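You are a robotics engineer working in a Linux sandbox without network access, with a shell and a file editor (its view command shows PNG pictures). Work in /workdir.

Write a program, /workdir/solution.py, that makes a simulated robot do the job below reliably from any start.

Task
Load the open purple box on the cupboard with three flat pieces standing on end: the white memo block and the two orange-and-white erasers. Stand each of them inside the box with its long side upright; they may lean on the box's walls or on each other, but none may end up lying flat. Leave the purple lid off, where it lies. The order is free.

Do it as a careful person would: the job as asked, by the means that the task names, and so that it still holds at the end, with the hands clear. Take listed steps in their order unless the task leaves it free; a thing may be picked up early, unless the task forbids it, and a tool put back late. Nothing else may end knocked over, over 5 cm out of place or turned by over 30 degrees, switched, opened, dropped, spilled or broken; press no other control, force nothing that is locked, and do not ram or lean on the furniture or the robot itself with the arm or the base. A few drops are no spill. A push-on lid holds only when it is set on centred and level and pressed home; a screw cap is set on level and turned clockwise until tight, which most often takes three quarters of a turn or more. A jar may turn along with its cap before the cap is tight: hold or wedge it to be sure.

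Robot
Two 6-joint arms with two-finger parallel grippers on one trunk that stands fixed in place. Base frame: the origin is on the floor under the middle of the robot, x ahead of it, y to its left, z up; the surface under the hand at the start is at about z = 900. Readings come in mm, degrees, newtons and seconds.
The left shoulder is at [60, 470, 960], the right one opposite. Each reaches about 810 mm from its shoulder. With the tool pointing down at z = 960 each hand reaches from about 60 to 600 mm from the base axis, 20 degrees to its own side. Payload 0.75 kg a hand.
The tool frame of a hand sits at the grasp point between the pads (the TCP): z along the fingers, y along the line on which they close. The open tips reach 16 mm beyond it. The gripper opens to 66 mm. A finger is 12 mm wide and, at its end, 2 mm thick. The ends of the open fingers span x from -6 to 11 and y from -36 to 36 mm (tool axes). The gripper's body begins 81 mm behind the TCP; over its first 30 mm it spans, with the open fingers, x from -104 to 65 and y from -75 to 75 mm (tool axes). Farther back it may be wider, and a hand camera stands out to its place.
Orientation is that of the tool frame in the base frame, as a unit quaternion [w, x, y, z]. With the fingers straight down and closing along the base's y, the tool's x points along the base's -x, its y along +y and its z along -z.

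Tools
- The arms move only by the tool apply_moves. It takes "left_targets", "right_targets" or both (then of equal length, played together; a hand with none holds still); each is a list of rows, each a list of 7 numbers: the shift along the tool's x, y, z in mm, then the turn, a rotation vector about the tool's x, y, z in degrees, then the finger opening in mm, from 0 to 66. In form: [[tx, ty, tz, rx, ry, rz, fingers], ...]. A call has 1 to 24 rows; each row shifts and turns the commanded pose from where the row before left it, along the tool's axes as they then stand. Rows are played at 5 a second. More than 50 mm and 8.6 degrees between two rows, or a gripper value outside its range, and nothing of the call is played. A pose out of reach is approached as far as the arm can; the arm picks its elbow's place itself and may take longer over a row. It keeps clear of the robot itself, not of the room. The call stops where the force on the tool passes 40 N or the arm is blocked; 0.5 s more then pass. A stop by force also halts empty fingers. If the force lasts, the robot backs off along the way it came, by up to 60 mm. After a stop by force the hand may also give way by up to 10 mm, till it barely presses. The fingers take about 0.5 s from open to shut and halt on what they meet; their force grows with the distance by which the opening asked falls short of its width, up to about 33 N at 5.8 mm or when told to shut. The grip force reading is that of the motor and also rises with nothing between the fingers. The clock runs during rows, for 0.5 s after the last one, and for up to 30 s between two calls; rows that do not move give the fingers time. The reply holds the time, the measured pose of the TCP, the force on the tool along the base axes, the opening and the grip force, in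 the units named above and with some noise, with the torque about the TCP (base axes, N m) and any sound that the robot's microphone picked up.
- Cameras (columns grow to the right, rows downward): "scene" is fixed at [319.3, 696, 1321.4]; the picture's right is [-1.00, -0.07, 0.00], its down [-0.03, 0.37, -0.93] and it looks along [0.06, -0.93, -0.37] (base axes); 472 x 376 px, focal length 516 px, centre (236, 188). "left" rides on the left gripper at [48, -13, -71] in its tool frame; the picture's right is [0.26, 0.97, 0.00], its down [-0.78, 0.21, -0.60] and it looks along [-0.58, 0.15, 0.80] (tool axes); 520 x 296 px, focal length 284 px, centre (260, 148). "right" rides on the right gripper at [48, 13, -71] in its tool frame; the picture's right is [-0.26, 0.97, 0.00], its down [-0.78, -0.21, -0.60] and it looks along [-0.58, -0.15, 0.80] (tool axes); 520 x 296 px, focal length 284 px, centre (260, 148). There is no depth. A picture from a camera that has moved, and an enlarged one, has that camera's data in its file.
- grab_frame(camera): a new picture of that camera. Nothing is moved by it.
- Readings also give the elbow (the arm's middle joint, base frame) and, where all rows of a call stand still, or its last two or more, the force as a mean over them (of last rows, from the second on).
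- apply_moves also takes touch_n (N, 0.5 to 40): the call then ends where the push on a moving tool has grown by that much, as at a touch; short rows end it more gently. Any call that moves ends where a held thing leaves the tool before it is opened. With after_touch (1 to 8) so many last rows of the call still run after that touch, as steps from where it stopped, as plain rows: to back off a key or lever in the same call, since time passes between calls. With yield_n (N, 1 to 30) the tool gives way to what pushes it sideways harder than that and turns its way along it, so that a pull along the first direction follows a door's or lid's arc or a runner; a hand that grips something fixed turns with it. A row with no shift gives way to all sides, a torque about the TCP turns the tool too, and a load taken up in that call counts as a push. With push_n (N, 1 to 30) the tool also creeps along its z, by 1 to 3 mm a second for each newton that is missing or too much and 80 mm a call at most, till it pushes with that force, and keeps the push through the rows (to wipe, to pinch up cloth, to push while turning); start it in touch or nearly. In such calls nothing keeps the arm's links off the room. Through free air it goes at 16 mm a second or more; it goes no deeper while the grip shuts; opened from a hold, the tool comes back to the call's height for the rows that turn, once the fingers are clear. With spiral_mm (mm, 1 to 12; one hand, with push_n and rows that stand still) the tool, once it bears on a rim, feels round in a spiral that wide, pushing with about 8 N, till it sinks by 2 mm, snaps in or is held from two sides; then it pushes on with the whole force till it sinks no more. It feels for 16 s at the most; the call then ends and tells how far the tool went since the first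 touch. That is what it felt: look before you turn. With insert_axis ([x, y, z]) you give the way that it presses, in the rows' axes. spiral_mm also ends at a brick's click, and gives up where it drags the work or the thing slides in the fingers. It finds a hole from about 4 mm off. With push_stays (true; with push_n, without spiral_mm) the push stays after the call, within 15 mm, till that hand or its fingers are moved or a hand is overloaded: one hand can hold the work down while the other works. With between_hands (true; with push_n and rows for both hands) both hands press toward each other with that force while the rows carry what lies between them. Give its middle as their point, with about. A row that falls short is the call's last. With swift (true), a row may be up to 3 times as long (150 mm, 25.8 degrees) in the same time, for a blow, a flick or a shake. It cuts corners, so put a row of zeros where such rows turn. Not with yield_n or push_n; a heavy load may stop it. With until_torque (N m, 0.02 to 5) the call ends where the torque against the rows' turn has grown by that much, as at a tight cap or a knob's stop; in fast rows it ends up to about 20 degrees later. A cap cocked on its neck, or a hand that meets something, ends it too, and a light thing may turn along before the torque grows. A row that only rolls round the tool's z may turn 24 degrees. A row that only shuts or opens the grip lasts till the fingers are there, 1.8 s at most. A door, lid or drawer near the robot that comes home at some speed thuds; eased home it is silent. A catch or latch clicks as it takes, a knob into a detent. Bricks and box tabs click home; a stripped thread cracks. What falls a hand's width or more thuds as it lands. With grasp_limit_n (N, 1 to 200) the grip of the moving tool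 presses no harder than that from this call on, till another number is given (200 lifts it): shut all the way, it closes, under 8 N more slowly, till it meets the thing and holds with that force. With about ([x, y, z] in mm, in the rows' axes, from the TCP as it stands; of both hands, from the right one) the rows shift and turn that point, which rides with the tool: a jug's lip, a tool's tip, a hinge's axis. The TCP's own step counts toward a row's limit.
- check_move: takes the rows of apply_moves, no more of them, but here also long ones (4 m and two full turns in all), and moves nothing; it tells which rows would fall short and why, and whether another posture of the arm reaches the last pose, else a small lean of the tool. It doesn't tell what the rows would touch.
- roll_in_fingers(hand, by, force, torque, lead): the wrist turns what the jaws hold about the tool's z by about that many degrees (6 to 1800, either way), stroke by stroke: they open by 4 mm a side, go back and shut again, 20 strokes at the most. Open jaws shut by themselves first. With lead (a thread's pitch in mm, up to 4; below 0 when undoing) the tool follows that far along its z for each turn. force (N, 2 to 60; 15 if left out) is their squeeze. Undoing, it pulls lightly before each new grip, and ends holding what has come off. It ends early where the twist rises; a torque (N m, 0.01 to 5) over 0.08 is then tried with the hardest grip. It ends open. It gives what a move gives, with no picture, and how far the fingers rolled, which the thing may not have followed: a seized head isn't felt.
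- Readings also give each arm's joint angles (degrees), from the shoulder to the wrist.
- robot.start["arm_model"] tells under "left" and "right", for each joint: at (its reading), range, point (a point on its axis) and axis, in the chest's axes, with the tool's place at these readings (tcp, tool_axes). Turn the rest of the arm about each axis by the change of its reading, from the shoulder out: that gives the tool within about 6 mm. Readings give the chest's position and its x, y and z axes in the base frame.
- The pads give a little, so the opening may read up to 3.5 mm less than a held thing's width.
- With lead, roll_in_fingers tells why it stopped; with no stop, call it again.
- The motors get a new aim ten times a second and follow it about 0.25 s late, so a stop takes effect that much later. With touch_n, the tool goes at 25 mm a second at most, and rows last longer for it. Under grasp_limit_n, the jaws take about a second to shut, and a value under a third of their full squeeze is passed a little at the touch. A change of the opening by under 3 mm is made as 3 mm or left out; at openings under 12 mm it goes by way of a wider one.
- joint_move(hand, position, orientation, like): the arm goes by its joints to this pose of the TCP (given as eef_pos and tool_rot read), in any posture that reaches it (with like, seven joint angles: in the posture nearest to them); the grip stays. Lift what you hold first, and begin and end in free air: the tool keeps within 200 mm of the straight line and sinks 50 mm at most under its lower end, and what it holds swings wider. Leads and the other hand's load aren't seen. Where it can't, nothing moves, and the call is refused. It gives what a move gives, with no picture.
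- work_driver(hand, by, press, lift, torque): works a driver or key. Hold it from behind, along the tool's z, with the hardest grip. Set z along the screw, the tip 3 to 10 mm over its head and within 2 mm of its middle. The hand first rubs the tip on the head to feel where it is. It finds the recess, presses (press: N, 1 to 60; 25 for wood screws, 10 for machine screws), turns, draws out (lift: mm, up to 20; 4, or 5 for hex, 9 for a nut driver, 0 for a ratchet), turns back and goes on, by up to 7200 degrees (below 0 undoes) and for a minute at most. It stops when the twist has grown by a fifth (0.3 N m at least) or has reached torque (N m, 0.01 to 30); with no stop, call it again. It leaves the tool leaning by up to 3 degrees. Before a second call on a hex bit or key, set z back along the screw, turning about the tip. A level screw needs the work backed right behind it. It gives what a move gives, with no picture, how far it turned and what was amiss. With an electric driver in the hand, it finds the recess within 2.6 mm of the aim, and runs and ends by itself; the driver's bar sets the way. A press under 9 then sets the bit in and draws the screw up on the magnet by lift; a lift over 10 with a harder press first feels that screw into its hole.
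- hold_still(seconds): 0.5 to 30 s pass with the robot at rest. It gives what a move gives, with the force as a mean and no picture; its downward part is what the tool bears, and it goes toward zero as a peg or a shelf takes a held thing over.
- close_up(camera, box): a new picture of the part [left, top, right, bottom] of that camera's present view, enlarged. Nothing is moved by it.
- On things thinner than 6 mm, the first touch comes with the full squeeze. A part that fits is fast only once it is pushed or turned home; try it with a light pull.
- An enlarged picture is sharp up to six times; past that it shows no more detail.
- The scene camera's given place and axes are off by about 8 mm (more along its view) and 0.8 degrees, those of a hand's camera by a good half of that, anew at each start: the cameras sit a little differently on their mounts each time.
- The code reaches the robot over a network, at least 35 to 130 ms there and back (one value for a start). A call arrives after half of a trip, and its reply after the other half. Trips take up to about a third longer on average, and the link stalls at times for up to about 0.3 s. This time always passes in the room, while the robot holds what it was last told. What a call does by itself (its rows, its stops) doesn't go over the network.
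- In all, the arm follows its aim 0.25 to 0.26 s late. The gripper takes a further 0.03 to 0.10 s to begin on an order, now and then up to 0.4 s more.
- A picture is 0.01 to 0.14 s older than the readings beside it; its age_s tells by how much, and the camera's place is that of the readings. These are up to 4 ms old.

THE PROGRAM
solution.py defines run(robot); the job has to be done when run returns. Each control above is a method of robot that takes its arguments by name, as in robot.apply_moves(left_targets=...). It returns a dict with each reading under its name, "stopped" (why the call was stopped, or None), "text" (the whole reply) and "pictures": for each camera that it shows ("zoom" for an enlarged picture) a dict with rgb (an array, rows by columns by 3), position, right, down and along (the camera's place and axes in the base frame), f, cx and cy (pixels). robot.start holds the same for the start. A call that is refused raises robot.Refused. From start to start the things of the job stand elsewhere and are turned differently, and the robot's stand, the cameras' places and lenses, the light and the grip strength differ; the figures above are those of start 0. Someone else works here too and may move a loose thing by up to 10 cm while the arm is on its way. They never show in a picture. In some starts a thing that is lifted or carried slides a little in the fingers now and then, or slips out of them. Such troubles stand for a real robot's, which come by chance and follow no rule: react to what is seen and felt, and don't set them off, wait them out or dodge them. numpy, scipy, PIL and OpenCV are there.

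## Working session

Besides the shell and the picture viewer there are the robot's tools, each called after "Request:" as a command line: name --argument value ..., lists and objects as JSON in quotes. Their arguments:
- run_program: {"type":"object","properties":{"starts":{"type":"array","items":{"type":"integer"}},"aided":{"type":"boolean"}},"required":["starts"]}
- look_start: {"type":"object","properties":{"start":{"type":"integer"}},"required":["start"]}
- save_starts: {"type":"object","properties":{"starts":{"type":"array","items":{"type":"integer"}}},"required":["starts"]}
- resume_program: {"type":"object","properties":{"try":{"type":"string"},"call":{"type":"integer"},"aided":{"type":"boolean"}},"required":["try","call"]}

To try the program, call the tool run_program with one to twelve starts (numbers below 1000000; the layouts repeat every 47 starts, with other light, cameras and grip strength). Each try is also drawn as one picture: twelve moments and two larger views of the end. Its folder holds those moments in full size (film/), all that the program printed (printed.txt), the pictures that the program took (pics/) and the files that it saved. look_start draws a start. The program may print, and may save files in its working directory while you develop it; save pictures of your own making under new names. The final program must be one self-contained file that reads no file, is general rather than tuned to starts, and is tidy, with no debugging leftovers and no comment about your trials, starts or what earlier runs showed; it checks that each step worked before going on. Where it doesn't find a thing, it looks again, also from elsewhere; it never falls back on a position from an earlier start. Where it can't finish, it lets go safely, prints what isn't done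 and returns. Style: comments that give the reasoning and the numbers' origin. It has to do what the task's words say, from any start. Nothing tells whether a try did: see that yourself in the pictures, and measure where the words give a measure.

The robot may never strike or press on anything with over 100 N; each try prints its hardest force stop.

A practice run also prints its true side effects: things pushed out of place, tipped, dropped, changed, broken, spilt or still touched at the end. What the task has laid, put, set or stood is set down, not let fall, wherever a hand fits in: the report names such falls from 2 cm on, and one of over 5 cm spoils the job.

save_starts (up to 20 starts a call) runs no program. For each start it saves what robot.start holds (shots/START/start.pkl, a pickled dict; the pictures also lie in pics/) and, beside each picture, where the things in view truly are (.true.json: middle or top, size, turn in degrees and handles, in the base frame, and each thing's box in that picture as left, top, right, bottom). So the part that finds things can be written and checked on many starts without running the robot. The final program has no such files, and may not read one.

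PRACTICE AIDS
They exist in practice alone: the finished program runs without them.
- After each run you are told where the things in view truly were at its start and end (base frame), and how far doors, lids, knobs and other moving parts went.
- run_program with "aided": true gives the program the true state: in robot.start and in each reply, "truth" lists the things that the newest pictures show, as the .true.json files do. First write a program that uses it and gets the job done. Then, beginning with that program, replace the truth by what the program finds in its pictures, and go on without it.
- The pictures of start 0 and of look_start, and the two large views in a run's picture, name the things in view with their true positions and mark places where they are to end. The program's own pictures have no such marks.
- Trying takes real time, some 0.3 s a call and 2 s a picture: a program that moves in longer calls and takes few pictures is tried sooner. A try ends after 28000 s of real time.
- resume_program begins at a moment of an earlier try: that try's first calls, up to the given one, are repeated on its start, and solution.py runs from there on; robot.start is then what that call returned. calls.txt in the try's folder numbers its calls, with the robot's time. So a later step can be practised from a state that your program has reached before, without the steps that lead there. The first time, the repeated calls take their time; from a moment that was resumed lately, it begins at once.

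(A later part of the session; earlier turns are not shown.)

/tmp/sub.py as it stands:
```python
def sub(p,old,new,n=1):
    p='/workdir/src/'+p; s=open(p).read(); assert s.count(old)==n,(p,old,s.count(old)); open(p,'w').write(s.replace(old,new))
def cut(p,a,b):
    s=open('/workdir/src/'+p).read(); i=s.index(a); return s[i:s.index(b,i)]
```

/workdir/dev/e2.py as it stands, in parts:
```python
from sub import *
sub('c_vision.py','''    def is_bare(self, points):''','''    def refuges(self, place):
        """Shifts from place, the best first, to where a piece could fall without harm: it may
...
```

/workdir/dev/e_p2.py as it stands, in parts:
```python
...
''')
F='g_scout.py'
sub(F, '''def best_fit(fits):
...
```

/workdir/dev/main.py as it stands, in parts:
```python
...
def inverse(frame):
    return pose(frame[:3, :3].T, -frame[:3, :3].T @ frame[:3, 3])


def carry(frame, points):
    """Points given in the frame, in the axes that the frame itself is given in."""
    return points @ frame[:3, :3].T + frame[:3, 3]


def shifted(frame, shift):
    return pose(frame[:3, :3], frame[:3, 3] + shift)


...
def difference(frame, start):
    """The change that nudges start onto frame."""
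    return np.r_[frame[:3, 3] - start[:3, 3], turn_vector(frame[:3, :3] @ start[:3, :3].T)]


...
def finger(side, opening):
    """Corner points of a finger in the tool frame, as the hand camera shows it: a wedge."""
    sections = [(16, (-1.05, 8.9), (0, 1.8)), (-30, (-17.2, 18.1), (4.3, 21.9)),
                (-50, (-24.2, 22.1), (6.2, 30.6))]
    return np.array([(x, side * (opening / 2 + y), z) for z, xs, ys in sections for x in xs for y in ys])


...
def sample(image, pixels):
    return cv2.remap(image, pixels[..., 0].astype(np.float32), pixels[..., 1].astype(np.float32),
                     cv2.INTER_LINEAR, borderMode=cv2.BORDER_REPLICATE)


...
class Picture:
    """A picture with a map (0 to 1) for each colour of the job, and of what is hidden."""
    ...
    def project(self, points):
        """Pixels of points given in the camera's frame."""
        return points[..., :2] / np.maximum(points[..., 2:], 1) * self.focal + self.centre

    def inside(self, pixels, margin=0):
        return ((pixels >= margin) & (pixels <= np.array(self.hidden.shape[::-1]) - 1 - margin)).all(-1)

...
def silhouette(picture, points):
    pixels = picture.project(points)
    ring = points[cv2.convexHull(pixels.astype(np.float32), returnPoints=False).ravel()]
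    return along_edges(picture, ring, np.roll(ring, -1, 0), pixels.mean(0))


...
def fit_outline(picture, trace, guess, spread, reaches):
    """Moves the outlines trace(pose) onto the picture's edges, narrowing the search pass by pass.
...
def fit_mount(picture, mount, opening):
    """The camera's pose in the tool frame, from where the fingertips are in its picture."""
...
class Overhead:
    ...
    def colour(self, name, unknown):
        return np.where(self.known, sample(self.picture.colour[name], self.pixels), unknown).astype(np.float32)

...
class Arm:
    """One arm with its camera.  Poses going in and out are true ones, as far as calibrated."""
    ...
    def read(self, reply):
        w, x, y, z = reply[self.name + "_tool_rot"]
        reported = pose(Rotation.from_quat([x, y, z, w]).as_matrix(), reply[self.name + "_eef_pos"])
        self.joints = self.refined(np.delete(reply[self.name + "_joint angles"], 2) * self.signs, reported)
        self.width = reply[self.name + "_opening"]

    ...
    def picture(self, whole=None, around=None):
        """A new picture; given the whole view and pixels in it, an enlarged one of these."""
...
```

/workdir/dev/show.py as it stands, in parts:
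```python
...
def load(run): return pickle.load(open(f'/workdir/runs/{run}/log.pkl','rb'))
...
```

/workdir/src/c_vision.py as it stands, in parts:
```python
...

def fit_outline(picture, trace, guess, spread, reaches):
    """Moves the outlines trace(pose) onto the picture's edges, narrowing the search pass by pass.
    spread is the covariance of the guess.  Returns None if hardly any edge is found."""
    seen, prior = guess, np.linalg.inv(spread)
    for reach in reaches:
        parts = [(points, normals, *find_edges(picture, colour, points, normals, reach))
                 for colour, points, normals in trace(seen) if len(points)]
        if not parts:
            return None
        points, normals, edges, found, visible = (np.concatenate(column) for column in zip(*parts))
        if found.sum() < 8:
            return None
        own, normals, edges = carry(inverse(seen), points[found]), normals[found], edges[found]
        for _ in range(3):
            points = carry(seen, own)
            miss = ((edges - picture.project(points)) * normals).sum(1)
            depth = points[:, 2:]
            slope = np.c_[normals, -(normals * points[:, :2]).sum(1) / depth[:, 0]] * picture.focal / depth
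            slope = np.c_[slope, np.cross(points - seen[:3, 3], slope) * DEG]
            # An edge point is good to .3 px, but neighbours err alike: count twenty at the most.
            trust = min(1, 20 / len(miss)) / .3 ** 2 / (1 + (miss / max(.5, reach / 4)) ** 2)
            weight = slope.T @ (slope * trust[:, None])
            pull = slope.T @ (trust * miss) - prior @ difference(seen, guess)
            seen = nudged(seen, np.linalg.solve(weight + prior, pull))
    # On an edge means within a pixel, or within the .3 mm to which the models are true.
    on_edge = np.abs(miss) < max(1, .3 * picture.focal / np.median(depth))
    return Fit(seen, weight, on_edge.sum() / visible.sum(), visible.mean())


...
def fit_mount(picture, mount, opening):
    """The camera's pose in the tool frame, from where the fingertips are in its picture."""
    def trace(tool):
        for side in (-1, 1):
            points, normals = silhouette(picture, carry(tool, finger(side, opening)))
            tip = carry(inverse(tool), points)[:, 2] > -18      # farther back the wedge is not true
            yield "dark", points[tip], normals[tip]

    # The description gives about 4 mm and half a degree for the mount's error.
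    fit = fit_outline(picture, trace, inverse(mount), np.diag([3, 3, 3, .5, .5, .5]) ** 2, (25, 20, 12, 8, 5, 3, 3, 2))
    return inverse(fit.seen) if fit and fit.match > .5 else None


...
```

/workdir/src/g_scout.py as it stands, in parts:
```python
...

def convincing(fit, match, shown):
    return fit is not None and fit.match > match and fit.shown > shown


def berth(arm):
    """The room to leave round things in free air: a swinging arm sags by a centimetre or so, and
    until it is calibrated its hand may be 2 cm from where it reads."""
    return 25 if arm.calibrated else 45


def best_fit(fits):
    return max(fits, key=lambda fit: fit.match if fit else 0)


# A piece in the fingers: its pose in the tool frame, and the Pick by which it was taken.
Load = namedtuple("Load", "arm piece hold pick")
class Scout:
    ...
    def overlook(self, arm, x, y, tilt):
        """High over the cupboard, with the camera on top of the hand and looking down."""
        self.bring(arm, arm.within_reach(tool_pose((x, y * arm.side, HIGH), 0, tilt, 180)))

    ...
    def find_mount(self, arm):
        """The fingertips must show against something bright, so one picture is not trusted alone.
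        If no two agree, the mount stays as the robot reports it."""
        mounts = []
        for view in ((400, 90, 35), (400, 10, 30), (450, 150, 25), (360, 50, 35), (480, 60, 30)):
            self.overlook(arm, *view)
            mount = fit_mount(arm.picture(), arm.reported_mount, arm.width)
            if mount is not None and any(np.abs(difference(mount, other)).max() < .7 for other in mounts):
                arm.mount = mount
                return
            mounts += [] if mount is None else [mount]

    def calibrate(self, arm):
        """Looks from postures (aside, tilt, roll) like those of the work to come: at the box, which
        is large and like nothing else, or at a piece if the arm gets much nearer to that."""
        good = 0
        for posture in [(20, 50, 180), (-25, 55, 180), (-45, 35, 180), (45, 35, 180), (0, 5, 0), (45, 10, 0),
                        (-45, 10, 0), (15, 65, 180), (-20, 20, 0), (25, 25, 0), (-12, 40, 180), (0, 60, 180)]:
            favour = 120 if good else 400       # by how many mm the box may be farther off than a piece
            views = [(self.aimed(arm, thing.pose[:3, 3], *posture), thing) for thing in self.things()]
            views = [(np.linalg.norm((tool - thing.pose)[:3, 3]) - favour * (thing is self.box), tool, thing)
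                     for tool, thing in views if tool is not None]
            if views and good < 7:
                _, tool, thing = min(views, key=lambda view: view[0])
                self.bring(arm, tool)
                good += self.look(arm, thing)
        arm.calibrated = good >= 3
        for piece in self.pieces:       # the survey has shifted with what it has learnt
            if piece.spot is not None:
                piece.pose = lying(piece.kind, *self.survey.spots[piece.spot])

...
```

```bash
cd /workdir; awk -F'[][ ]' '$2>=0 && $2<=225' runs/042_start247/log.txt | cut -c1-200 | grep -vE 'jump|grip'
```

```text
[1 1]   move left [ 290.   276.3 1165. ] err [-0.1  0.4  4.5 -0.9 -0.6 -0. ] q [-40.  -8.  78.  -0. 110. -40.] F [10.8, -8.6, 8.5]
[2 2]   move right [ 259.9  -83.  1165. ] err [-0.7 -3.1  9.8  1.4 -0.9 -0.2] q [ 63.  25.  31.  -0. 123.  63.] F [2.9, 3.3, -2.3]
[15 14] mount left [ 3.8 -2.9  0.8  0.2 -0.1  1.3]
[23 22] mount right [-1.6 -2.4 -3.4 -0.   0.2  0.2]
[43 39]  seen#12 left box 0.99/1.00 spot 0 dc 3.3 [652.3 139.9 929.3] yaw 173.1 tilt 0.2 d [ 22.3 -32.1   0.1]
[47 41]  seen#14 left box 0.94/1.00 spot 0 dc 2.5 [650.1 134.9 929.4] yaw 172.8 tilt 0.4 d [-2.2 -5.1  0.1]
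[51 46] LOOK FAILED #16 box
[55 51]  seen#18 left box 0.92/0.91 spot 0 dc 3.7 [649.5 134.8 930.1] yaw 172.9 tilt 0.1 d [-0.6 -0.   0.6]
[59 54]  seen#20 left box 0.93/0.92 spot 0 dc 4.6 [649.2 136.  929.9] yaw 172.4 tilt 0.3 d [-0.3  1.2 -0.2]
[63 57]  seen#22 left box 0.99/1.00 spot 0 dc 9.9 [651.  136.7 928.7] yaw 172.2 tilt 0.2 d [ 1.8  0.8 -1.2]
[67 60]  seen#24 left box 0.97/0.88 spot 0 dc 5.0 [649.8 134.6 928.8] yaw 172.5 tilt 0.5 d [-1.3 -2.2  0.1]
[71 63]  seen#26 left box 0.85/0.90 spot 0 dc 21.0 [649.6 137.  929.1] yaw 173.1 tilt 1.6 d [-0.1  2.4  0.4]
[71 63] calibrated left [-0.1  0.2 -0.5 -0.  -3.6 -3.2  0.  -0.   1.3  0.7 -2.6 -1.7  0.  -0.3 -0. ]
[75 68]  seen#28 left memo block 0.94/0.94 spot 1 dc 0.5 [651.7 286.5 906.8] yaw 11.3 tilt 0.2 d [ 1.5  1.  -0.3]
[76 68]  seen#29 left eraser 0.97/0.87 spot 2 dc 1.9 [409.6  47.9 906.6] yaw -165.3 tilt 0.0 d [-0.6  1.9  0.8]
[86 80]  seen#33 left eraser 0.87/1.00 spot 3 dc 21.6 [343.9 212.  904.6] yaw 90.3 tilt 2.0 d [ 0.3  0.9 -1.2]
[92 87]  seen#35 right eraser 0.94/1.00 spot 2 dc 4.0 [407.1  45.2 905.9] yaw -165.6 tilt 0.2 d [-2.5 -2.7 -0.7]
[96 92]  seen#37 right eraser 0.94/1.00 spot 2 dc 12.2 [404.9  40.9 906. ] yaw -165.6 tilt 0.4 d [-2.1 -4.4  0.1]
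[100 95]  seen#39 right eraser 0.86/1.00 spot 2 dc 19.3 [404.9  38.8 905.4] yaw -165.3 tilt 1.7 d [-0.1 -2.1 -0.6]
[104 98]  seen#41 right eraser 0.91/1.00 spot 2 dc 13.6 [404.4  38.  906.3] yaw -165.1 tilt 1.0 d [-0.5 -0.8  0.9]
[108 101]  seen#43 right eraser 0.94/1.00 spot 2 dc 4.4 [404.9  37.8 905.7] yaw -165.4 tilt 0.5 d [ 0.5 -0.2 -0.6]
[112 105]  seen#45 right eraser 0.87/1.00 spot 3 dc 10.6 [340.5 204.4 906.1] yaw 90.1 tilt 0.9 d [-3.4 -7.5  1.5]
[113 107]   move right [ 351.9  120.6 1060. ] err [  0.6  -0.1 -19.1  -1.4   1.   -0.3] q [ 56.  29.  71.  56.  29. 124.] F [-0.3, -1.2, -7.1]
[116 111]   move right [ 279.3  -20.9 1025.6] err [-0.2  0.1  0.6  0.  -0.2 -0.1] q [68. 15. 77. -7. 69. 37.] F [2.3, 2.9, 6.4]
[118 111]  seen#47 right eraser 0.95/1.00 spot 2 dc 4.8 [403.   38.2 905.9] yaw -165.4 tilt 0.3 d [-2.   0.3  0.2]
[118 111] calibrated right [ 0.1 -0.1  0.1 -5.   0.9 -1.5  0.2  3.3 -4.  -0.5 -0.8  1.  -0.1 -0.1 -0. ]
[144 135] PICK eraser left -1 35 cost 0.6
[149 158]  seen#57 left eraser 0.85/1.00 spot 2 dc 3.6 [403.2  37.2 906.2] yaw -166.1 tilt 0.2 d [ 0.1 -0.3  0.4]
[150 161]   move left [372.8  29.7 937.7] err [-1.8  0.4 -1.9 -0.   0.1  0.2] q [-65.  33.  73.  36.  76. -88.] F [0.3, -3.4, 6.9]
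[150 161]   settle left [-1.8  0.4 -1.9 -0.   0.1  0.2]
[152 161]  seen#59 left eraser 0.92/1.00 spot 2 dc 3.3 [403.1  37.4 906.3] yaw -166.0 tilt 0.2 d [-0.1  0.2  0.1]
[153 162]   move left [377.1  30.9 920.3] err [ 0.6  0.5  2.1 -0.   0.   0.1] q [-65.  34.  74.  37.  74. -89.] F [-3.1, -0.8, 8.5]
[154 163]   move left [375.9  33.7 925.3] err [ 0.8 -1.5 -3.2  0.1 -0.  -0.3] q [-65.  34.  74.  37.  73. -89.] F [11.8, -20.3, -0.2]
[155 164]   move left [377.1  30.9 920.3] err [-3.  -1.1  2.  -0.1  0.1 -0.3] q [-65.  34.  74.  36.  73. -89.] F [-7.4, 19.3, 0.1]
[156 166]   move left [375.9  33.7 925.3] err [-0.2  3.7 -3.5  0.5  0.2  0.1] q [-65.  33.  75.  37.  73. -89.] F [7.7, -22.0, -1.3]
[157 167]   move left [377.1  30.9 920.3] err [-1.3 -1.3  1.9 -0.1 -0.2 -0.3] q [-65.  34.  74.  37.  73. -89.] F [-10.0, 19.3, 5.2]
[158 168]   move left [375.9  33.7 925.3] err [ 0.1 -2.2  0.1 -0.1  0.3 -0.3] q [-65.  34.  74.  36.  74. -88.] F [9.3, -20.0, -2.6]
[159 169]   move left [377.1  30.9 920.3] err [-1.2  0.6  2.   0.  -0.  -0.3] q [-65.  34.  74.  37.  73. -89.] F [-5.0, 4.6, 10.8]
[159 169]   settle left [-1.2  0.6  2.   0.  -0.  -0.3]
[161 169]  seen#61 left eraser 0.93/1.00 spot 2 dc 23.4 [404.4  38.9 905.9] yaw -167.9 tilt 0.3 d [ 1.3  1.5 -0.4]
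[162 170]   move left [377.   36.1 924.9] err [ 0.4 -0.7 -0.2 -0.2 -0.1 -0.3] q [-65.  32.  77.  37.  71. -87.] F [8.7, -20.9, -1.6]
[163 172]   move left [378.2  33.3 919.9] err [ 0.3 -0.   2.3  0.2 -0.4  0.1] q [-65.  33.  76.  37.  71. -88.] F [-12.5, 20.8, 7.0]
[164 173]   move left [377.   36.1 924.9] err [-0.3 -0.7 -0.   0.1  0.2 -0.1] q [-65.  32.  76.  37.  71. -87.] F [9.7, -20.6, -1.4]
[165 174]   move left [378.2  33.3 919.9] err [-0.7  0.5  2.2  0.2 -0.2 -0.1] q [-65.  33.  76.  37.  71. -88.] F [-12.2, 19.2, 10.1]
[166 175]   move left [377.   36.1 924.9] err [-0.3 -0.5 -0.6 -0.3  0.2 -0.2] q [-65.  32.  77.  37.  71. -88.] F [8.0, -21.0, -1.4]
[167 176]   move left [378.2  33.3 919.9] err [-2.   0.3  2.2  0.2  0.1  0.1] q [-65.  33.  76.  37.  72. -88.] F [-11.8, 21.8, 9.9]
[168 177]   move left [377.   36.1 924.9] err [ 1.  -1.7  0.3 -0.2  0.1 -0.3] q [-64.  32.  76.  37.  71. -87.] F [9.4, -20.4, -1.4]
[169 178]   move left [378.2  33.3 919.9] err [-1.2 -2.3  2.4 -0.2 -0.4  0. ] q [-65.  33.  76.  37.  71. -88.] F [-10.9, 22.2, 7.8]
[170 179]   move left [377.   36.1 924.9] err [-0.8 -0.4 -0.4 -0.1 -0.1  0.1] q [-65.  32.  77.  37.  71. -88.] F [8.0, -17.3, -2.8]
[171 180]   move left [378.2  33.3 919.9] err [ 0.5 -0.9  2.1 -0.1 -0.1 -0.2] q [-65.  33.  76.  37.  71. -88.] F [-13.4, 20.8, 10.3]
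[171 180]   settle left [ 0.5 -0.9  2.1 -0.1 -0.1 -0.2]
[173 180]  seen#63 left eraser 0.90/1.00 spot 2 dc 16.6 [404.8  38.5 906. ] yaw -167.7 tilt 0.2 d [ 0.4 -0.4  0. ]
[176 182] hold#65 True 0.73/0.66 [0.2 2.5 0.3 0.4 0.1 0.8] at [405.1  37.3 905.6] yaw -169.2 tilt 0.4 w 21.0 
[177 184]   move left [374.1  31.9 937.5] err [-2.5 -1.6 -1.7 -0.1  0.2 -0.9] q [-65.  32.  75.  36.  73. -86.] F [-0.3, 0.7, -9.1]
[177 184] hoist [[374.0, 32.0, 957.0], [434.0, 72.0, 957.0], [434.0, 72.0, 1037.0]] 0.0s
[178 185]   move left [374.1  31.9 957.5] err [ 1.2  1.3  0.7  0.2 -0.1  0.2] q [-65.  31.  72.  36.  76. -85.] F [-0.1, 0.3, -8.9]
[179 187]   move left [434.1  71.9 957.5] err [ 0.1  1.3 -1.  -0.2  0.2  0.2] q [-57.  29.  75.  35.  70. -78.] F [11.9, -19.5, 0.4]
[180 189]   move left [ 434.1   71.9 1037.5] err [ 0.   0.2 -0.4  0.2 -0.3  0.1] q [-57.  27.  63.  33.  82. -70.] F [0.7, 0.6, -9.1]
[182 189]  hold#67 True 0.77/0.78 [-0.7  0.5  1.  -0.2 -0.1  0.1] at [ 460.4   80.8 1020.2] yaw -168.5 tilt 0.5 w 21.0 
[185 200]   swing left [ 593.4  128.  1036.4] q [-40.  30.  66.  37.  49. 132.] dq [-0.   1.2  0.2 -0.1 -0.  -0.2]
[187 200]  hold#70 True 0.74/0.72 [ 0.6 -0.3 -0.9 -0.2  0.1 -0.1] at [ 607.3  123.6 1008.7] yaw -11.0 tilt 85.4 w 21.0 
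[190 200]  seen#73 left box 0.99/0.65 spot 0 dc 7.8 [646.  125.8 928.7] yaw 171.9 tilt 1.0 d [ -3.6 -11.1  -0.4]
[192 204]   move left [ 593.3  128.1 1060. ] err [-0.3  1.  -2.4  0.5  0.2 -0.2] q [-40.  29.  63.  35.  52. 136.] F [-0.5, 0.3, -8.4]
[193 205]   swing left [ 590.2  127.5 1060.1] q [-40.  28.  65.  35.  50. 135.] dq [ 0.   0.1 -0.3 -0.4  0.3  0.4]
[194 206]   move left [ 590.3  127.8 1049.4] err [-0.7 -1.1  2.4 -0.2 -0.  -0.1] q [-40.  28.  67.  36.  48. 133.] F [2.4, -3.5, 6.7]
[196 206]  hold#76 True 0.72/0.68 [-0.1  0.   0.1 -0.  -0.   0. ] at [ 604.   121.6 1024.3] yaw -5.7 tilt 86.5 w 21.0 
[198 206]  seen#78 left box 0.98/0.63 spot 0 dc 7.3 [646.3 126.1 928.6] yaw 171.9 tilt 0.8 d [ 0.2  0.3 -0. ]
[199 207]   swing left [ 590.9  128.8 1048.4] q [-39.  28.  68.  37.  47. 133.] dq [ 0.1 -0.1  0.5  0.2 -0.6 -0.2]
[200 209]   move left [ 652.8  119.2 1029.4] err [-1.2 -0.4  2.  -0.3 -0.3 -0.1] q [-36.  42.  46.  31.  51. 142.] F [-24.1, 18.2, -7.0]
[202 209] hold#80 True 0.81/0.88 [-0.2  1.5  0.3 -3.2 -0.2 -1.6] at [ 666.   112.1 1003.6] yaw 37.2 tilt 86.8 w 21.0 
[203 209] LOOK FAILED #81 box
[204 209] lacks#82 False
[205 211]   move left [ 652.5  118.7 1030. ] err [ 0.4 -0.2  1.4  0.  -0.2  0.2] q [-37.  45.  42.  34.  56. 142.] F [-24.4, 19.1, -7.0]
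[205 211]   settle left [ 0.4 -0.2  1.4  0.  -0.2  0.2]
[206 212]   move left [ 655.8  118.3 1010.8] err [ 0.2  0.9 -1.9 -0.   0.1  0.1] q [-37.  45.  45.  35.  53. 140.] F [1.7, -1.8, 6.0]
[207 214]   move left [659.2 117.8 991.6] err [ 0.2  0.7 -2.6 -0.1  0.2  0.1] q [-37.  46.  46.  36.  51. 138.] F [2.9, -4.4, 6.0]
[208 215]   move left [662.6 117.3 972.5] err [-0.2  0.5 -3.8  0.   0.4  0. ] q [-37.  48.  47.  37.  49. 136.] F [-3.8, 0.2, 4.6]
[208 215]   settle left [-0.2  0.5 -3.8  0.   0.4  0. ]
[209 216]   move left [664.4 117.1 962.7] err [-0.8  0.   1.1 -0.2  0.  -0. ] q [-36.  48.  48.  38.  48. 135.] F [-2.6, 0.3, 7.0]
[210 218]   move left [664.4 117.1 957.8] err [ 0.2  0.1  5.8 -0.2 -0.4  0.1] q [-37.  48.  48.  39.  47. 134.] F [0.4, -0.9, 7.9]
[210 218] lowered [ 0.2  0.1  1.1 -0.2 -0.4  0.1]
[210 218] let go [679.5 112.6 935.7] yaw -5.0 tilt 87.0 q [48. 47.]
[212 221]   move left [664.4 117.1 984.5] err [ 0.2  0.8  1.4 -0.  -0.2 -0.2] q [-36.  48.  45.  36.  50. 138.] F [-0.8, 0.5, -8.7]
[213 223]   move left [ 652.5  118.7 1030. ] err [-0.1  0.   0.1 -0.2 -0.1 -0.2] q [-37.  44.  43.  34.  55. 142.] F [-0.5, 0.9, -8.9]
[214 224]   move left [ 590.1  127.6 1050. ] err [ 0.4 -1.4 -1.7 -0.1  0.1 -0. ] q [-41.  30.  65.  40.  52. 132.] F [19.3, -16.1, 3.2]
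[217 226]  seen#84 left box 0.92/0.86 spot 0 dc 6.4 [646.7 125.7 928.8] yaw 172.4 tilt 0.6 d [ 0.4 -0.4  0.2]
[219 226]  standing#86 True eras 0.64/1.00 [680.5 114.2 934.5] lean 1
[219 226] PUT done 
[219 226] PICK eraser left 1 35 cost 1.3
[224 244]  seen#88 left eraser 0.90/1.00 spot 3 dc 14.2 [337.3 205.1 905.1] yaw 89.5 tilt 0.6 d [-2.5  1.2 -0.7]
[225 246]   move left [337.2 173.6 936.4] err [ 0.4 -0.1  1.2 -0.4 -0.2 -0.1] q [ -55.   30.   78.   19.  105. -143.] F [11.6, -18.8, -0.7]
[225 246]   settle left [ 0.4 -0.1  1.2 -0.4 -0.2 -0.1]
```

```bash
cd /workdir/dev; cat show.py; cat dbg.py; python3 - <<'E'
import pickle,numpy as np,cv2,sys
import main as m
D=pickle.load(open('/workdir/runs/042_start247/log.pkl','rb'))
import types
arm=m.Arm(types.SimpleNamespace(start=D['start']),'left')
ims=[]
for p in D['pics'][:3]:
    if p['arm']!='left': continue
    pic=m.Picture(p['shot']); mo=m.fit_mount(pic,arm.reported_mount,p['width'])
    print(p['width'],p['shot']['f'],mo is not None and np.round(m.difference(mo,arm.reported_mount),1))
    im=cv2.resize(p['shot']['rgb'],None,fx=2,fy=2)
    if mo is not None:
      for s in(-1,1):
        px=pic.project(m.silhouette(pic,m.carry(m.inverse(mo),m.finger(s,p['width'])))[0])
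        for q in px: cv2.circle(im,tuple(np.round(q*2+.5).astype(int).tolist()),1,(255,0,0),-1)
    ims.append(im)
cv2.imwrite('/workdir/pics/m1.png',np.vstack(ims)[...,::-1])
E
```

```text
"show.py run ids... [run ids...]: pictures with their fits"
from dbg import *
import sys
KINDS={k.name:k for k in(m.BOX,m.MEMO,m.ERASER)}
def load(run): return pickle.load(open(f'/workdir/runs/{run}/log.pkl','rb'))
def pic(d):
    p=m.Picture(d['shot'],d['cast']); p.hidden=d['hidden'].astype(np.float32); p.camera=d['camera']; p.joints=d['joints']; return p
if __name__=='__main__':
    ims=[]
    for a in sys.argv[1:]:
        if 'start' in a: L=load(a); continue
        x=a.split('-')
        for i in range(int(x[0]),int(x[-1])+1):
            if i>=len(L['pics']): continue
            p=pic(L['pics'][i]); im=image(p); s='#%d c%d'%(i,L['pics'][i]['call'])
            for f in [f for f in L['fits'] if f['id']==i][:3]:
                k=KINDS[f['kind']]; draw(im,p,k,f['guess'],(0,0,255))
                if f['fit']: draw(im,p,k,f['fit'][0]); s+=' %.2f/%.2f'%f['fit'][2:4]
                else: s+=' None'
            ims.append(text(im,s))
    sheet(ims,'m1.png')
import main as m, numpy as np, cv2, pickle
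np.set_printoptions(linewidth=200,suppress=True)
def image(p,sc=1):
    im=(255*(p.rgb[:,:,::-1]/255)**.7).astype(np.uint8); im[p.hidden>.5]=im[p.hidden>.5]//2+np.array([50,0,0],np.uint8)
    return cv2.resize(im,None,fx=sc,fy=sc,interpolation=cv2.INTER_CUBIC) if sc!=1 else im.copy()
def draw(im,p,kind,Z,col=(0,255,0),sc=1):
    for c,X,n in m.outlines(p,kind,Z):
        for u in (p.project(X)+.5)*sc-.5:
            if abs(u).max()<5000: cv2.circle(im,tuple(np.round(u).astype(int)),0 if sc==1 else 1,col,-1)
    return im
def text(im,s,y=12): cv2.putText(im,s,(2,y),0,.42,(0,255,255),1,cv2.LINE_AA); return im
def sheet(ims,name,n=3):
    ims=list(ims)
    while len(ims)%n: ims.append(ims[0]*0)
    cv2.imwrite('/workdir/pics/'+name,np.vstack([np.hstack(ims[i:i+n]) for i in range(0,len(ims),n)]))
def truth(t):
    k={'memo block':m.MEMO,'eraser':m.ERASER,'slot box':m.BOX}.get(t['name'])
    if k is None or 'centre' not in t: return None,None
    return k,m.pose(m.rot_z(t['yaw']+(90 if k is m.MEMO else 0)),t['centre'])
66.1 283.8 [ 3.9 -2.7  0.9  0.3 -0.2  1.3]
66.1 283.8 [ 3.3 -1.5  2.8  0.3 -0.2  1.7]
66.1 283.8 [ 3.8 -2.9  0.8  0.2 -0.1  1.3]
```

View /workdir/pics/m1.png

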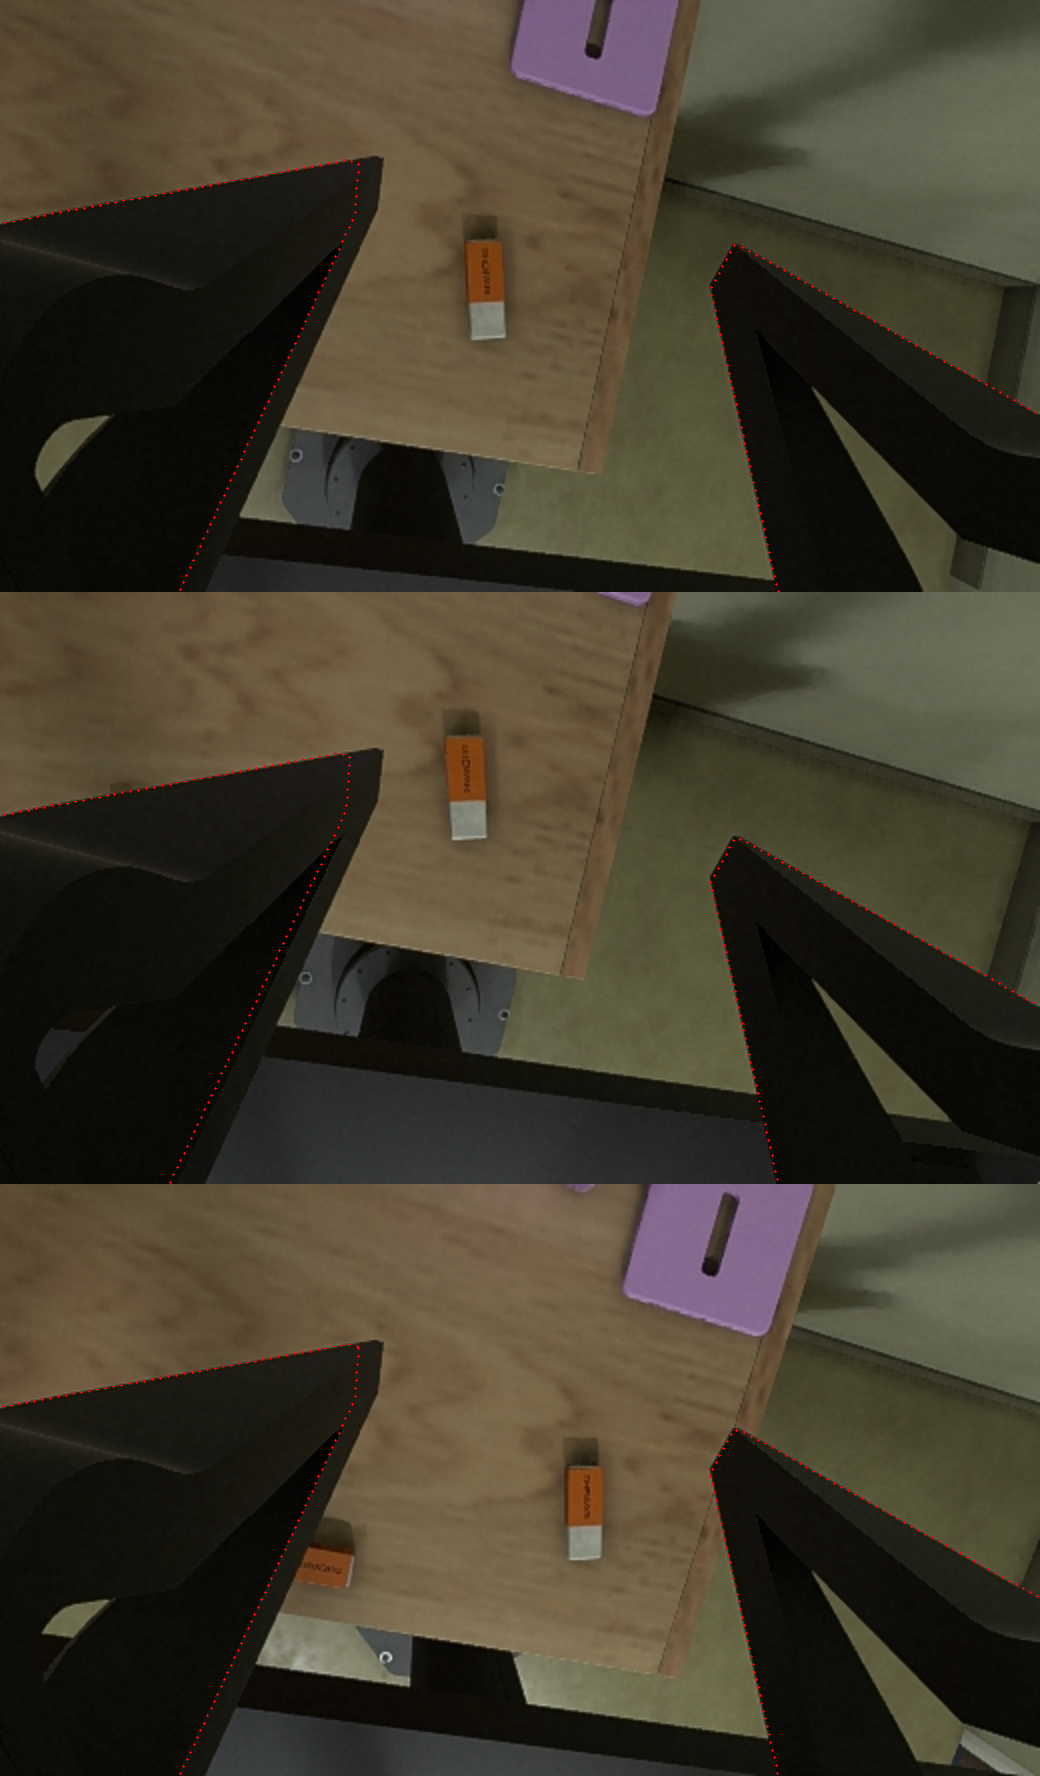

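```bash
cd /workdir/dev; cat > t16.py <<'E'
"collect the mount pictures of all runs"
import pickle,glob,types,numpy as np,main as m,re
out=[]
for d in sorted(glob.glob('/workdir/runs/0[2-9]*')):
    try: D=pickle.load(open(d+'/log.pkl','rb'))
    except Exception: continue
    if 'start' not in D or 'arm_model' not in D['start']: continue
    calls={n:int(c) for c,n in re.findall(r'\[(\d+) \d+\] mount (\w+)',open(d+'/log.txt').read())}
    for n,c in calls.items():
        arm=m.Arm(types.SimpleNamespace(start=D['start']),n)
        P=[p for p in D['pics'] if p['arm']==n and p['call']<=c]
        out.append(dict(run=d.split('/')[-1],arm=n,rep=arm.reported_mount,shots=[(p['shot'],p['width']) for p in P]))
seen={}
for o in out: seen[(o['run'].split('start')[1],o['arm'])]=o
pickle.dump(list(seen.values()),open('mountpics.pkl','wb')); print(len(out),len(seen))
E
python3 t16.py; cat > t17.py <<'E'
import pickle,numpy as np,main as m
np.set_printoptions(suppress=True,linewidth=200)
O=pickle.load(open('mountpics.pkl','rb'))
last=[None]; f0=m.fit_outline
def f(*a): last[0]=f0(*a); return last[0]
m.fit_outline=f
rows=[]
for o in O:
    r=[]
    for s,w in o['shots']:
        mo=m.fit_mount(m.Picture(s),o['rep'],w); r.append((last[0].match if last[0] else 0,mo))
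    rows.append((r[-1][0],o['run'],o['arm'],np.round([x[0] for x in r],2),r[-1][1] is not None and np.round(m.difference(r[-1][1],o['rep']),1)))
rows.sort(key=lambda r:r[0])
for r in rows[:30]: print(*r[1:])
print(np.percentile([r[0] for r in rows],[10,25,50,75,90]))
E
python3 t17.py
```

```text
188 130
030_start148 right [0.68 0.69 0.72 0.67] [ 1.5  2.8  6.2 -0.5 -0.2 -1.5]
042_start247 left [0.88 0.71 0.89] [ 3.8 -2.9  0.8  0.2 -0.1  1.3]
042_start235 right [0.99 0.93] [ 4.7 -0.9  2.6 -0.   0.2 -0.3]
041_start141 right [1.   0.96] [ 1.2 -3.   1.7  0.   0.  -0.6]
033_start194 right [1.   0.97] [ 2.8  1.2  8.  -0.4  0.6  0.1]
031_start163 right [1.   0.97] [ 8.4  3.9  1.5 -0.7  0.3  0.1]
029_start22 right [1.   0.97] [ 6.2 -1.3  0.5 -0.   0.1  0.2]
030_start148 left [0.99 0.97] [ 5.1  0.4  3.9 -0.2  0.2 -0.2]
025_start51 left [1.   0.97] [-5.1  5.5 13.4  0.7 -0.  -0. ]
027_start0 left [0.99 0.97] [-3.  -1.9  4.9  0.3  0.   0.1]
027_start56 right [1.   0.97] [ 1.6 -3.1  8.3 -0.1  0.4 -0. ]
027_start0 right [1.   0.98] [ 3.5  1.  -0.8  0.2 -0.1 -0. ]
042_start242 left [1.   0.98] [ 2.5 -0.3  1.   0.1  0.4  0.1]
031_start166 left [1.   0.98] [ 0.   0.4  7.4  0.   0.  -0.1]
042_start243 right [0.96 0.98] [ 5.4  6.2 -7.5 -0.   0.3 -0. ]
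020_start8 right [0.94 0.98] [ -3.    3.4 -10.8   0.2  -0.4  -0.2]
032_start149 right [1.   0.98] [ 1.  -0.9 -4.8 -0.2 -0.1  0.3]
033_start188 right [1.   0.98] [ 2.7  1.  -3.3  0.1  0.1  0.2]
041_start141 left [1.   0.98] [ 5.7 -0.  -1.   0.3  0.2 -0.4]
029_start22 left [1.   0.98] [-2.4  0.7 -2.4 -0.3 -0.3 -0.3]
031_start161 right [0.96 0.98] [-0.4  1.1  0.4 -0.2 -0.1 -0.1]
020_start4 right [1.   0.99] [-0.6  0.5  4.3 -0.3 -0.3 -0.1]
041_start147 right [1.   0.99] [-2.5 -4.8  9.6  0.4  0.1  0.3]
030_start154 left [1.   0.99] [-4.   2.6  7.2  0.   0.3  0.5]
042_start235 left [0.99 0.99] [ 1.2 -2.1 -9.9 -0.  -0.  -0.1]
029_start27 right [1.   0.99] [ -1.9  -0.3 -11.   -0.3  -0.1   0.3]
029_start25 left [1.   0.99] [ 3.5 -1.4  0.3  0.1 -0.4 -0. ]
023_start19 right [0.93 0.99] [-4.1  5.1 -1.8  0.2  0.1 -0.1]
027_start16 left [0.98 0.99] [-3.7 -1.6 -1.8 -0.4 -0.  -0.1]
039_start159 left [1.   0.99] [ 4.1 -4.4  2.7 -0.   0.3 -0.2]
[0.97905373 0.99242424 1.         1.         1.        ]
```

```bash
cd /workdir/dev; cat > t18.py <<'E'
import pickle,numpy as np,main as m,itertools,time
from main import *
np.set_printoptions(suppress=True,linewidth=200)
O=pickle.load(open('mountpics.pkl','rb'))
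def fits(picture,mount,opening):
    def trace(tool):
        for side in (-1, 1):
            points, normals = silhouette(picture, carry(tool, finger(side, opening)))
            tip = carry(inverse(tool), points)[:, 2] > -18
            yield "dark", points[tip], normals[tip]
    out=[]
    for depth in (0,-8,8):
        f=fit_outline(picture, trace, shifted(inverse(mount),(0,0,depth)), np.diag([3, 3, 5, .5, .5, .5]) ** 2, (25, 20, 12, 8, 5, 3, 3, 2))
        if f:
            P=[(picture.project(p),n) for _,p,n in trace(f.seen)]; px=np.vstack([p for p,n in P]); n=np.vstack([n for p,n in P])
            ok=picture.inside(px,4)
            d=(sample(picture.colour['dark'],(px-3*n)[None])[0]-sample(picture.colour['dark'],(px+3*n)[None])[0])[ok].mean()
            out.append((f.match,d,difference(inverse(f.seen),mount)))
    return out
R=[]
for o in O:
    for i,(s,w) in enumerate(o['shots']):
        R.append((o['run'],o['arm'],i,fits(m.Picture(s),o['rep'],w)))
pickle.dump(R,open('t18.pkl','wb'))
for r in R:
    F=r[3]
    if len(F)<3 or max(np.abs(f[2]-F[0][2]).max() for f in F)>1 or min(f[0] for f in F)<.9 or r[0][-3:] in('148','247'):
        print(*r[:3]); [print('    %.2f %.2f'%f[:2],np.round(f[2],1)) for f in F]
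print(np.percentile([max(f[1] for f in r[3]) for r in R],[0,1,5,25,50,90]))
E
time python3 t18.py | tail -150
```

```text
    0.97 0.96 [ 5.1  0.4  3.9 -0.2  0.3 -0.2]
    0.97 0.97 [ 5.1  0.4  3.8 -0.2  0.3 -0.2]
030_start148 right 0
    0.66 0.74 [ 0.9  1.4  8.4 -0.5 -0.3 -1.9]
    0.62 0.73 [ 0.3 -0.1 11.7 -0.3 -0.6 -2.3]
    0.99 1.00 [ 3.3  8.5 -2.2 -0.5 -0.1  0.2]
030_start148 right 1
    0.66 0.72 [ 1.4  3.   6.1 -0.4 -0.1 -1.4]
    0.58 0.69 [ 0.1 -0.2 12.5 -0.  -0.6 -2.4]
    0.99 1.00 [ 3.3  8.5 -2.2 -0.5 -0.   0.1]
030_start148 right 2
    0.70 0.74 [ 1.   1.3  8.1 -0.6 -0.3 -2. ]
    0.58 0.69 [-0.1 -1.  13.9 -0.  -0.9 -2.6]
    1.00 0.99 [ 3.3  8.6 -2.1 -0.4 -0.1  0.2]
030_start148 right 3
    0.68 0.74 [ 1.3  2.6  6.3 -0.5 -0.1 -1.6]
    0.61 0.74 [ 0.5  0.5 10.4 -0.3 -0.5 -2.2]
    0.99 0.99 [ 3.4  8.4 -2.2 -0.5 -0.1  0.1]
030_start150 left 0
    0.99 0.99 [ 4.4 -5.4 -8.3  0.   0.  -0.3]
    0.66 0.74 [ 0.4  4.4  8.1  0.2 -0.5  2.4]
    0.99 0.99 [ 4.5 -5.4 -8.2  0.   0.  -0.3]
030_start150 left 1
    1.00 1.00 [ 4.5 -5.2 -8.3  0.1  0.  -0.3]
    0.73 0.74 [ 0.8  3.2  5.7  0.3 -0.2  2.1]
    1.00 1.00 [ 4.5 -5.2 -8.3  0.1  0.  -0.2]
040_start151 left 0
    1.00 1.00 [ 0.7 -7.  -8.6  0.4 -0.3 -0.3]
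    0.69 0.73 [-3.8  2.8  7.8  0.4 -0.1  2.2]
    1.00 1.00 [ 0.7 -7.  -8.7  0.4 -0.3 -0.3]
040_start151 left 1
    1.00 0.98 [ 0.7 -6.9 -8.6  0.4 -0.4 -0.3]
    0.70 0.71 [-3.   2.   6.4  0.6 -0.5  1.9]
    1.00 0.98 [ 0.8 -6.9 -8.6  0.4 -0.4 -0.3]
040_start151 right 0
    0.27 0.52 [ 13.7   1.5 -16.9  -2.9   0.    2.9]
    0.13 0.06 [-10.   -0.6  -0.7   0.1   2.2   1. ]
    0.99 1.00 [ 15.    1.9 -10.    0.1   0.1   0.2]
040_start151 right 1
    1.00 1.00 [ 15.    1.8 -10.    0.1   0.1   0.1]
    1.00 1.00 [ 15.    1.7 -10.    0.1   0.1   0.1]
040_start151 right 2
    1.00 0.99 [ 14.9   1.8 -10.    0.1   0.2   0.1]
    0.09 -0.01 [-3.5  1.7 -6.4  0.  -0.3  0.1]
    1.00 1.00 [ 14.9   1.8 -10.1   0.1   0.2   0.1]
030_start152 right 0
    1.00 1.00 [ 0.   5.8  2.8 -0.1 -0.2  0.1]
    0.70 0.73 [-2.3 -1.2 12.5 -0.4 -0.4 -2. ]
    1.00 1.00 [ 0.   5.8  2.8 -0.1 -0.2  0.1]
030_start152 right 1
    1.00 1.00 [ 0.   5.8  2.8 -0.1 -0.2  0.1]
    0.71 0.74 [-2.2 -1.1 12.1 -0.5 -0.3 -2. ]
    1.00 1.00 [ 0.   5.8  2.8 -0.1 -0.2  0.1]
030_start153 right 0
    0.97 0.93 [ 7.2  3.  -7.1 -0.3  0.4  0.1]
    0.41 0.48 [-6.3  3.8 -2.4 -2.   2.6  7.5]
    0.98 0.93 [ 7.2  3.  -7.2 -0.3  0.4  0.1]
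030_start153 right 1
    1.00 1.00 [ 7.2  3.  -7.2 -0.3  0.3  0.1]
    0.45 0.45 [ 0.5 -2.9  7.1 -0.1  0.3  0.2]
    1.00 1.00 [ 7.2  3.  -7.2 -0.3  0.3  0.1]
039_start159 left 0
    1.00 1.00 [ 4.1 -4.4  2.6 -0.   0.3 -0.2]
    0.39 0.47 [-6.3 -5.7  2.6  1.8  2.9 -6.2]
    1.00 1.00 [ 4.1 -4.4  2.6 -0.   0.3 -0.2]
039_start159 left 1
    0.99 0.99 [ 4.1 -4.4  2.7 -0.   0.3 -0.2]
    0.45 0.44 [-0.7 -0.7 11.  -0.   0.6 -0.7]
    0.99 0.99 [ 4.1 -4.4  2.7 -0.   0.3 -0.2]
031_start161 left 0
    0.62 0.58 [-3.3 -4.7 -9.4  0.5  0.8 -2.2]
    1.00 1.00 [-7.2  4.8 10.4  0.2 -0.  -0. ]
    0.60 0.59 [-3.4 -4.6 -9.3  0.5  0.9 -2.2]
031_start161 left 1
    0.71 0.72 [-5.5  1.2  3.8  0.1 -0.  -0.9]
    0.98 0.98 [-7.2  4.8 10.5  0.2 -0.1 -0. ]
    0.62 0.66 [-4.6 -1.3 -1.6  0.2  0.3 -1.5]
031_start161 left 2
    1.00 1.00 [-7.2  4.9 10.4  0.2 -0.   0. ]
    1.00 1.00 [-7.2  4.9 10.4  0.2 -0.1 -0. ]
    0.86 0.88 [-9.5  9.4 19.5  0.2 -0.4  1.2]
031_start161 left 3
    0.99 0.95 [-7.2  4.9 10.4  0.2 -0.  -0. ]
    0.99 0.95 [-7.2  4.9 10.4  0.2 -0.  -0. ]
    0.68 0.70 [-5.5  1.2  3.4  0.2  0.1 -0.9]
033_start162 right 0
    0.40 0.67 [  1.1   5.7 -12.2  -2.6   1.7   7.4]
    0.39 0.67 [  1.    5.6 -12.1  -2.6   1.8   7.4]
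    1.00 0.93 [ 8.1  0.1 -2.4 -0.1 -0.1  0.2]
031_start163 right 0
    1.00 0.99 [ 8.4  3.7  1.5 -0.7  0.3  0.1]
    0.52 0.50 [ 1.2 -1.7 14.9 -0.4  0.3  0.7]
    1.00 0.99 [ 8.5  3.8  1.5 -0.7  0.3  0.1]
031_start163 right 1
    0.96 0.95 [ 8.4  3.8  1.5 -0.7  0.3  0.1]
    0.16 0.20 [-5.6  1.1  6.4 -2.4  1.7  5.8]
    0.96 0.95 [ 8.4  3.8  1.5 -0.7  0.3  0.1]
039_start118 right 0
    1.00 1.00 [ 4.4  3.4  0.9 -0.3  0.2  0.2]
    0.67 0.74 [ 2.4 -1.8  9.3 -0.2 -0.1 -1.4]
    1.00 1.00 [ 4.4  3.4  0.9 -0.3  0.2  0.2]
033_start192 left 0
    1.00 1.00 [ 2.2 -5.8  9.6  0.3 -0.1  0.1]
    0.53 0.52 [-1.2 -3.1 16.   0.1 -0.1 -0.3]
    1.00 1.00 [ 2.2 -5.8  9.6  0.3 -0.1  0.2]
033_start192 left 1
    0.99 0.94 [ 2.2 -5.9  9.6  0.3 -0.1  0.1]
    0.58 0.51 [-3.  -0.9 19.4  0.2  0.  -0.2]
    0.99 0.94 [ 2.2 -5.9  9.6  0.3 -0.1  0.1]
033_start194 right 0
    1.00 1.00 [ 2.8  1.3  8.1 -0.4  0.5  0.1]
    0.32 0.51 [-7.  10.6 -3.8 -2.5  2.9 10. ]
    1.00 1.00 [ 2.8  1.3  8.1 -0.4  0.5  0.1]
039_start71 right 0
    0.99 1.00 [ 5.7  2.4 -4.4 -0.3  0.4  0.1]
    0.44 0.48 [ 1.8 -1.3  5.   0.   0.2 -0. ]
    1.00 1.00 [ 5.7  2.4 -4.4 -0.3  0.4  0.1]
042_start243 right 0
    0.96 0.96 [ 5.5  6.1 -7.5 -0.1  0.3 -0.1]
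    0.60 0.72 [ 1.8 -2.5  6.9  0.2 -0.  -2.6]
    0.96 0.96 [ 5.5  6.1 -7.5 -0.1  0.2 -0.1]
042_start243 right 1
    0.99 0.99 [ 5.4  6.2 -7.5 -0.   0.3 -0. ]
    0.68 0.69 [ 2.7 -0.6  3.2 -0.1  0.1 -2. ]
    0.99 0.99 [ 5.4  6.1 -7.6 -0.1  0.3 -0.1]
042_start245 right 0
    0.98 1.00 [ 7.5 -0.6 -1.6  0.  -0.2  0.1]
    0.24 0.40 [ -2.4   6.7 -15.4  -3.6   1.8  10.5]
    0.98 1.00 [ 7.5 -0.6 -1.6  0.  -0.2  0.1]
042_start247 left 0
    0.88 0.73 [ 3.8 -2.9  0.8  0.2 -0.1  1.3]
    0.66 0.71 [ 1.9  1.7  8.7  0.1 -0.5  2.6]
    0.97 0.99 [ 5.3 -6.8 -4.9  0.2 -0.2  0.1]
042_start247 left 1
    0.71 0.74 [ 3.3 -1.6  2.7  0.3 -0.2  1.6]
    0.63 0.72 [ 1.9  1.6  8.8  0.  -0.5  2.5]
    1.00 0.99 [ 5.2 -6.8 -4.9  0.2 -0.1  0.1]
042_start247 left 2
    0.70 0.74 [ 3.2 -1.2  3.3  0.3 -0.2  1.7]
    0.69 0.74 [ 2.3  0.9  6.9  0.2 -0.3  2.3]
    0.98 0.98 [ 5.1 -6.9 -4.9  0.2 -0.1  0. ]
042_start247 right 0
    0.93 0.87 [-1.6 -2.4 -3.5 -0.   0.3  0.2]
    0.93 0.87 [-1.6 -2.4 -3.5 -0.   0.3  0.2]
    0.93 0.87 [-1.6 -2.4 -3.5 -0.   0.3  0.2]
042_start247 right 1
    1.00 0.99 [-1.6 -2.4 -3.4 -0.   0.2  0.2]
    1.00 0.99 [-1.6 -2.4 -3.4 -0.   0.2  0.2]
    1.00 0.99 [-1.6 -2.4 -3.4 -0.   0.2  0.2]
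[0.80428213 0.87311619 0.95188361 0.98857877 0.9992184  1.        ]
real	0m30.453s
user	0m28.965s
sys	0m1.669s
```

```bash
cd /workdir/dev; python3 - <<'E'
from sub import *
sub('c_vision.py','''    # The description gives about 4 mm and half a degree for the mount's error.
    fit = fit_outline(picture, trace, inverse(mount), np.diag([3, 3, 3, .5, .5, .5]) ** 2, (25, 20, 12, 8, 5, 3, 3, 2))
    return inverse(fit.seen) if fit and fit.match > .5 else None
''','''    # The description gives about 4 mm and half a degree for the mount's error.  So near the lens that
    # is many pixels, and the fingers' own shading can catch a fit, so it is begun from all round.
    spread, reaches = np.diag([4, 4, 4, .5, .5, .5]) ** 2, (25, 20, 12, 8, 5, 3, 3, 2)
    fit = best_fit(fit_outline(picture, trace, shifted(inverse(mount), shift), spread, reaches)
                   for shift in itertools.product((0, -8, 8), repeat=3))
    return inverse(fit.seen) if convincing(fit, .9, .7) else None
''')
a=cut('g_scout.py','def convincing','def berth'); sub('g_scout.py',a,'')
b=cut('g_scout.py','def best_fit','# A piece in the fingers'); sub('g_scout.py',b,'')
sub('c_vision.py','def fit_outline(',a+b+'def fit_outline(')
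sub('g_scout.py',cut('g_scout.py','        """The fingertips must show','    def calibrate'),'''        """The fingertips must show against something bright, so it goes on until two pictures agree."""
        mounts = []
        for view in ((400, 90, 35), (400, 10, 30), (450, 150, 25), (360, 50, 35), (480, 60, 30)):
            self.overlook(arm, *view)
            mount = fit_mount(arm.picture(), arm.reported_mount, arm.width)
            if mount is not None:
                arm.mount = mount
                if any(np.abs(difference(mount, other)).max() < .7 for other in mounts):
                    return
                mounts.append(mount)

''')
E
cd ..; ./build.sh; cd dev; cat > t17.py <<'E'
import pickle,numpy as np,main as m,time
np.set_printoptions(suppress=True,linewidth=200)
O=pickle.load(open('mountpics.pkl','rb'))
last=[None]; f0=m.best_fit
def f(a): last[0]=f0(a); return last[0]
m.best_fit=f
rows=[]; t=time.time(); n=0
for o in O:
    r=[]
    for s,w in o['shots']:
        mo=m.fit_mount(m.Picture(s),o['rep'],w); r.append((last[0].match,last[0].shown,mo)); n+=1
    ms=[m.difference(x[2],o['rep']) for x in r if x[2] is not None]
    rows.append((np.ptp(ms,axis=0).max() if len(ms)>1 else 9,o['run'],o['arm'],np.round([x[:2] for x in r],2).tolist(),np.round(ms[-1],1) if ms else None))
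rows.sort(key=lambda r:-r[0])
for r in rows[:12]: print('%.2f'%r[0],*r[1:])
print('shown min',min(x[1] for r in rows for x in r[3]),'match min',sorted(x[0] for r in rows for x in r[3])[:8],(time.time()-t)/n)
print(np.std([r[4] for r in rows if r[4] is not None],0))
E
python3 t17.py
```

```text
0.33 029_start20 right [[1.0, 1.0], [1.0, 1.0]] [ 7.5 -3.6 -6.3 -0.   0.4 -0.2]
0.26 042_start242 right [[0.99, 1.0], [1.0, 1.0]] [-1.  -0.2  1.1 -0.4  0.8  0.2]
0.23 025_start51 right [[1.0, 1.0], [1.0, 1.0]] [ 9.7  4.8 -8.8  0.3  0.2 -0.5]
0.20 029_start20 left [[0.99, 1.0], [1.0, 1.0]] [-1.4  3.3  0.1  0.1 -0.   0.2]
0.20 029_start25 left [[1.0, 1.0], [0.99, 1.0]] [ 3.5 -1.4  0.3  0.1 -0.4 -0. ]
0.20 028_start66 left [[0.99, 1.0], [1.0, 1.0]] [-1.3  1.8  3.4  0.3 -0.4 -0.3]
0.20 042_start242 left [[1.0, 1.0], [0.98, 1.0]] [ 2.5 -0.4  1.1  0.   0.4 -0. ]
0.19 042_start247 left [[0.97, 1.0], [1.0, 1.0], [0.99, 1.0]] [ 5.1 -7.  -4.9  0.1 -0.1  0. ]
0.19 020_start8 right [[0.94, 1.0], [0.98, 1.0]] [ -3.    3.4 -10.7   0.2  -0.4  -0.2]
0.17 041_start165 right [[1.0, 1.0], [1.0, 1.0]] [ 3.  -1.3 -1.7 -0.1  0.4 -0.3]
0.17 030_start150 left [[0.99, 1.0], [1.0, 1.0]] [ 4.5 -5.3 -8.3  0.1  0.  -0.3]
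0.16 030_start145 right [[0.99, 1.0], [1.0, 1.0]] [ 7.5  2.2 -4.9  0.   0.7 -0.1]
shown min 0.91 match min [0.92, 0.94, 0.94, 0.94, 0.94, 0.96, 0.96, 0.96] 0.7308938753292356
[4.11675757 2.99780087 5.13582867 0.25528728 0.26908238 0.23225802]
```

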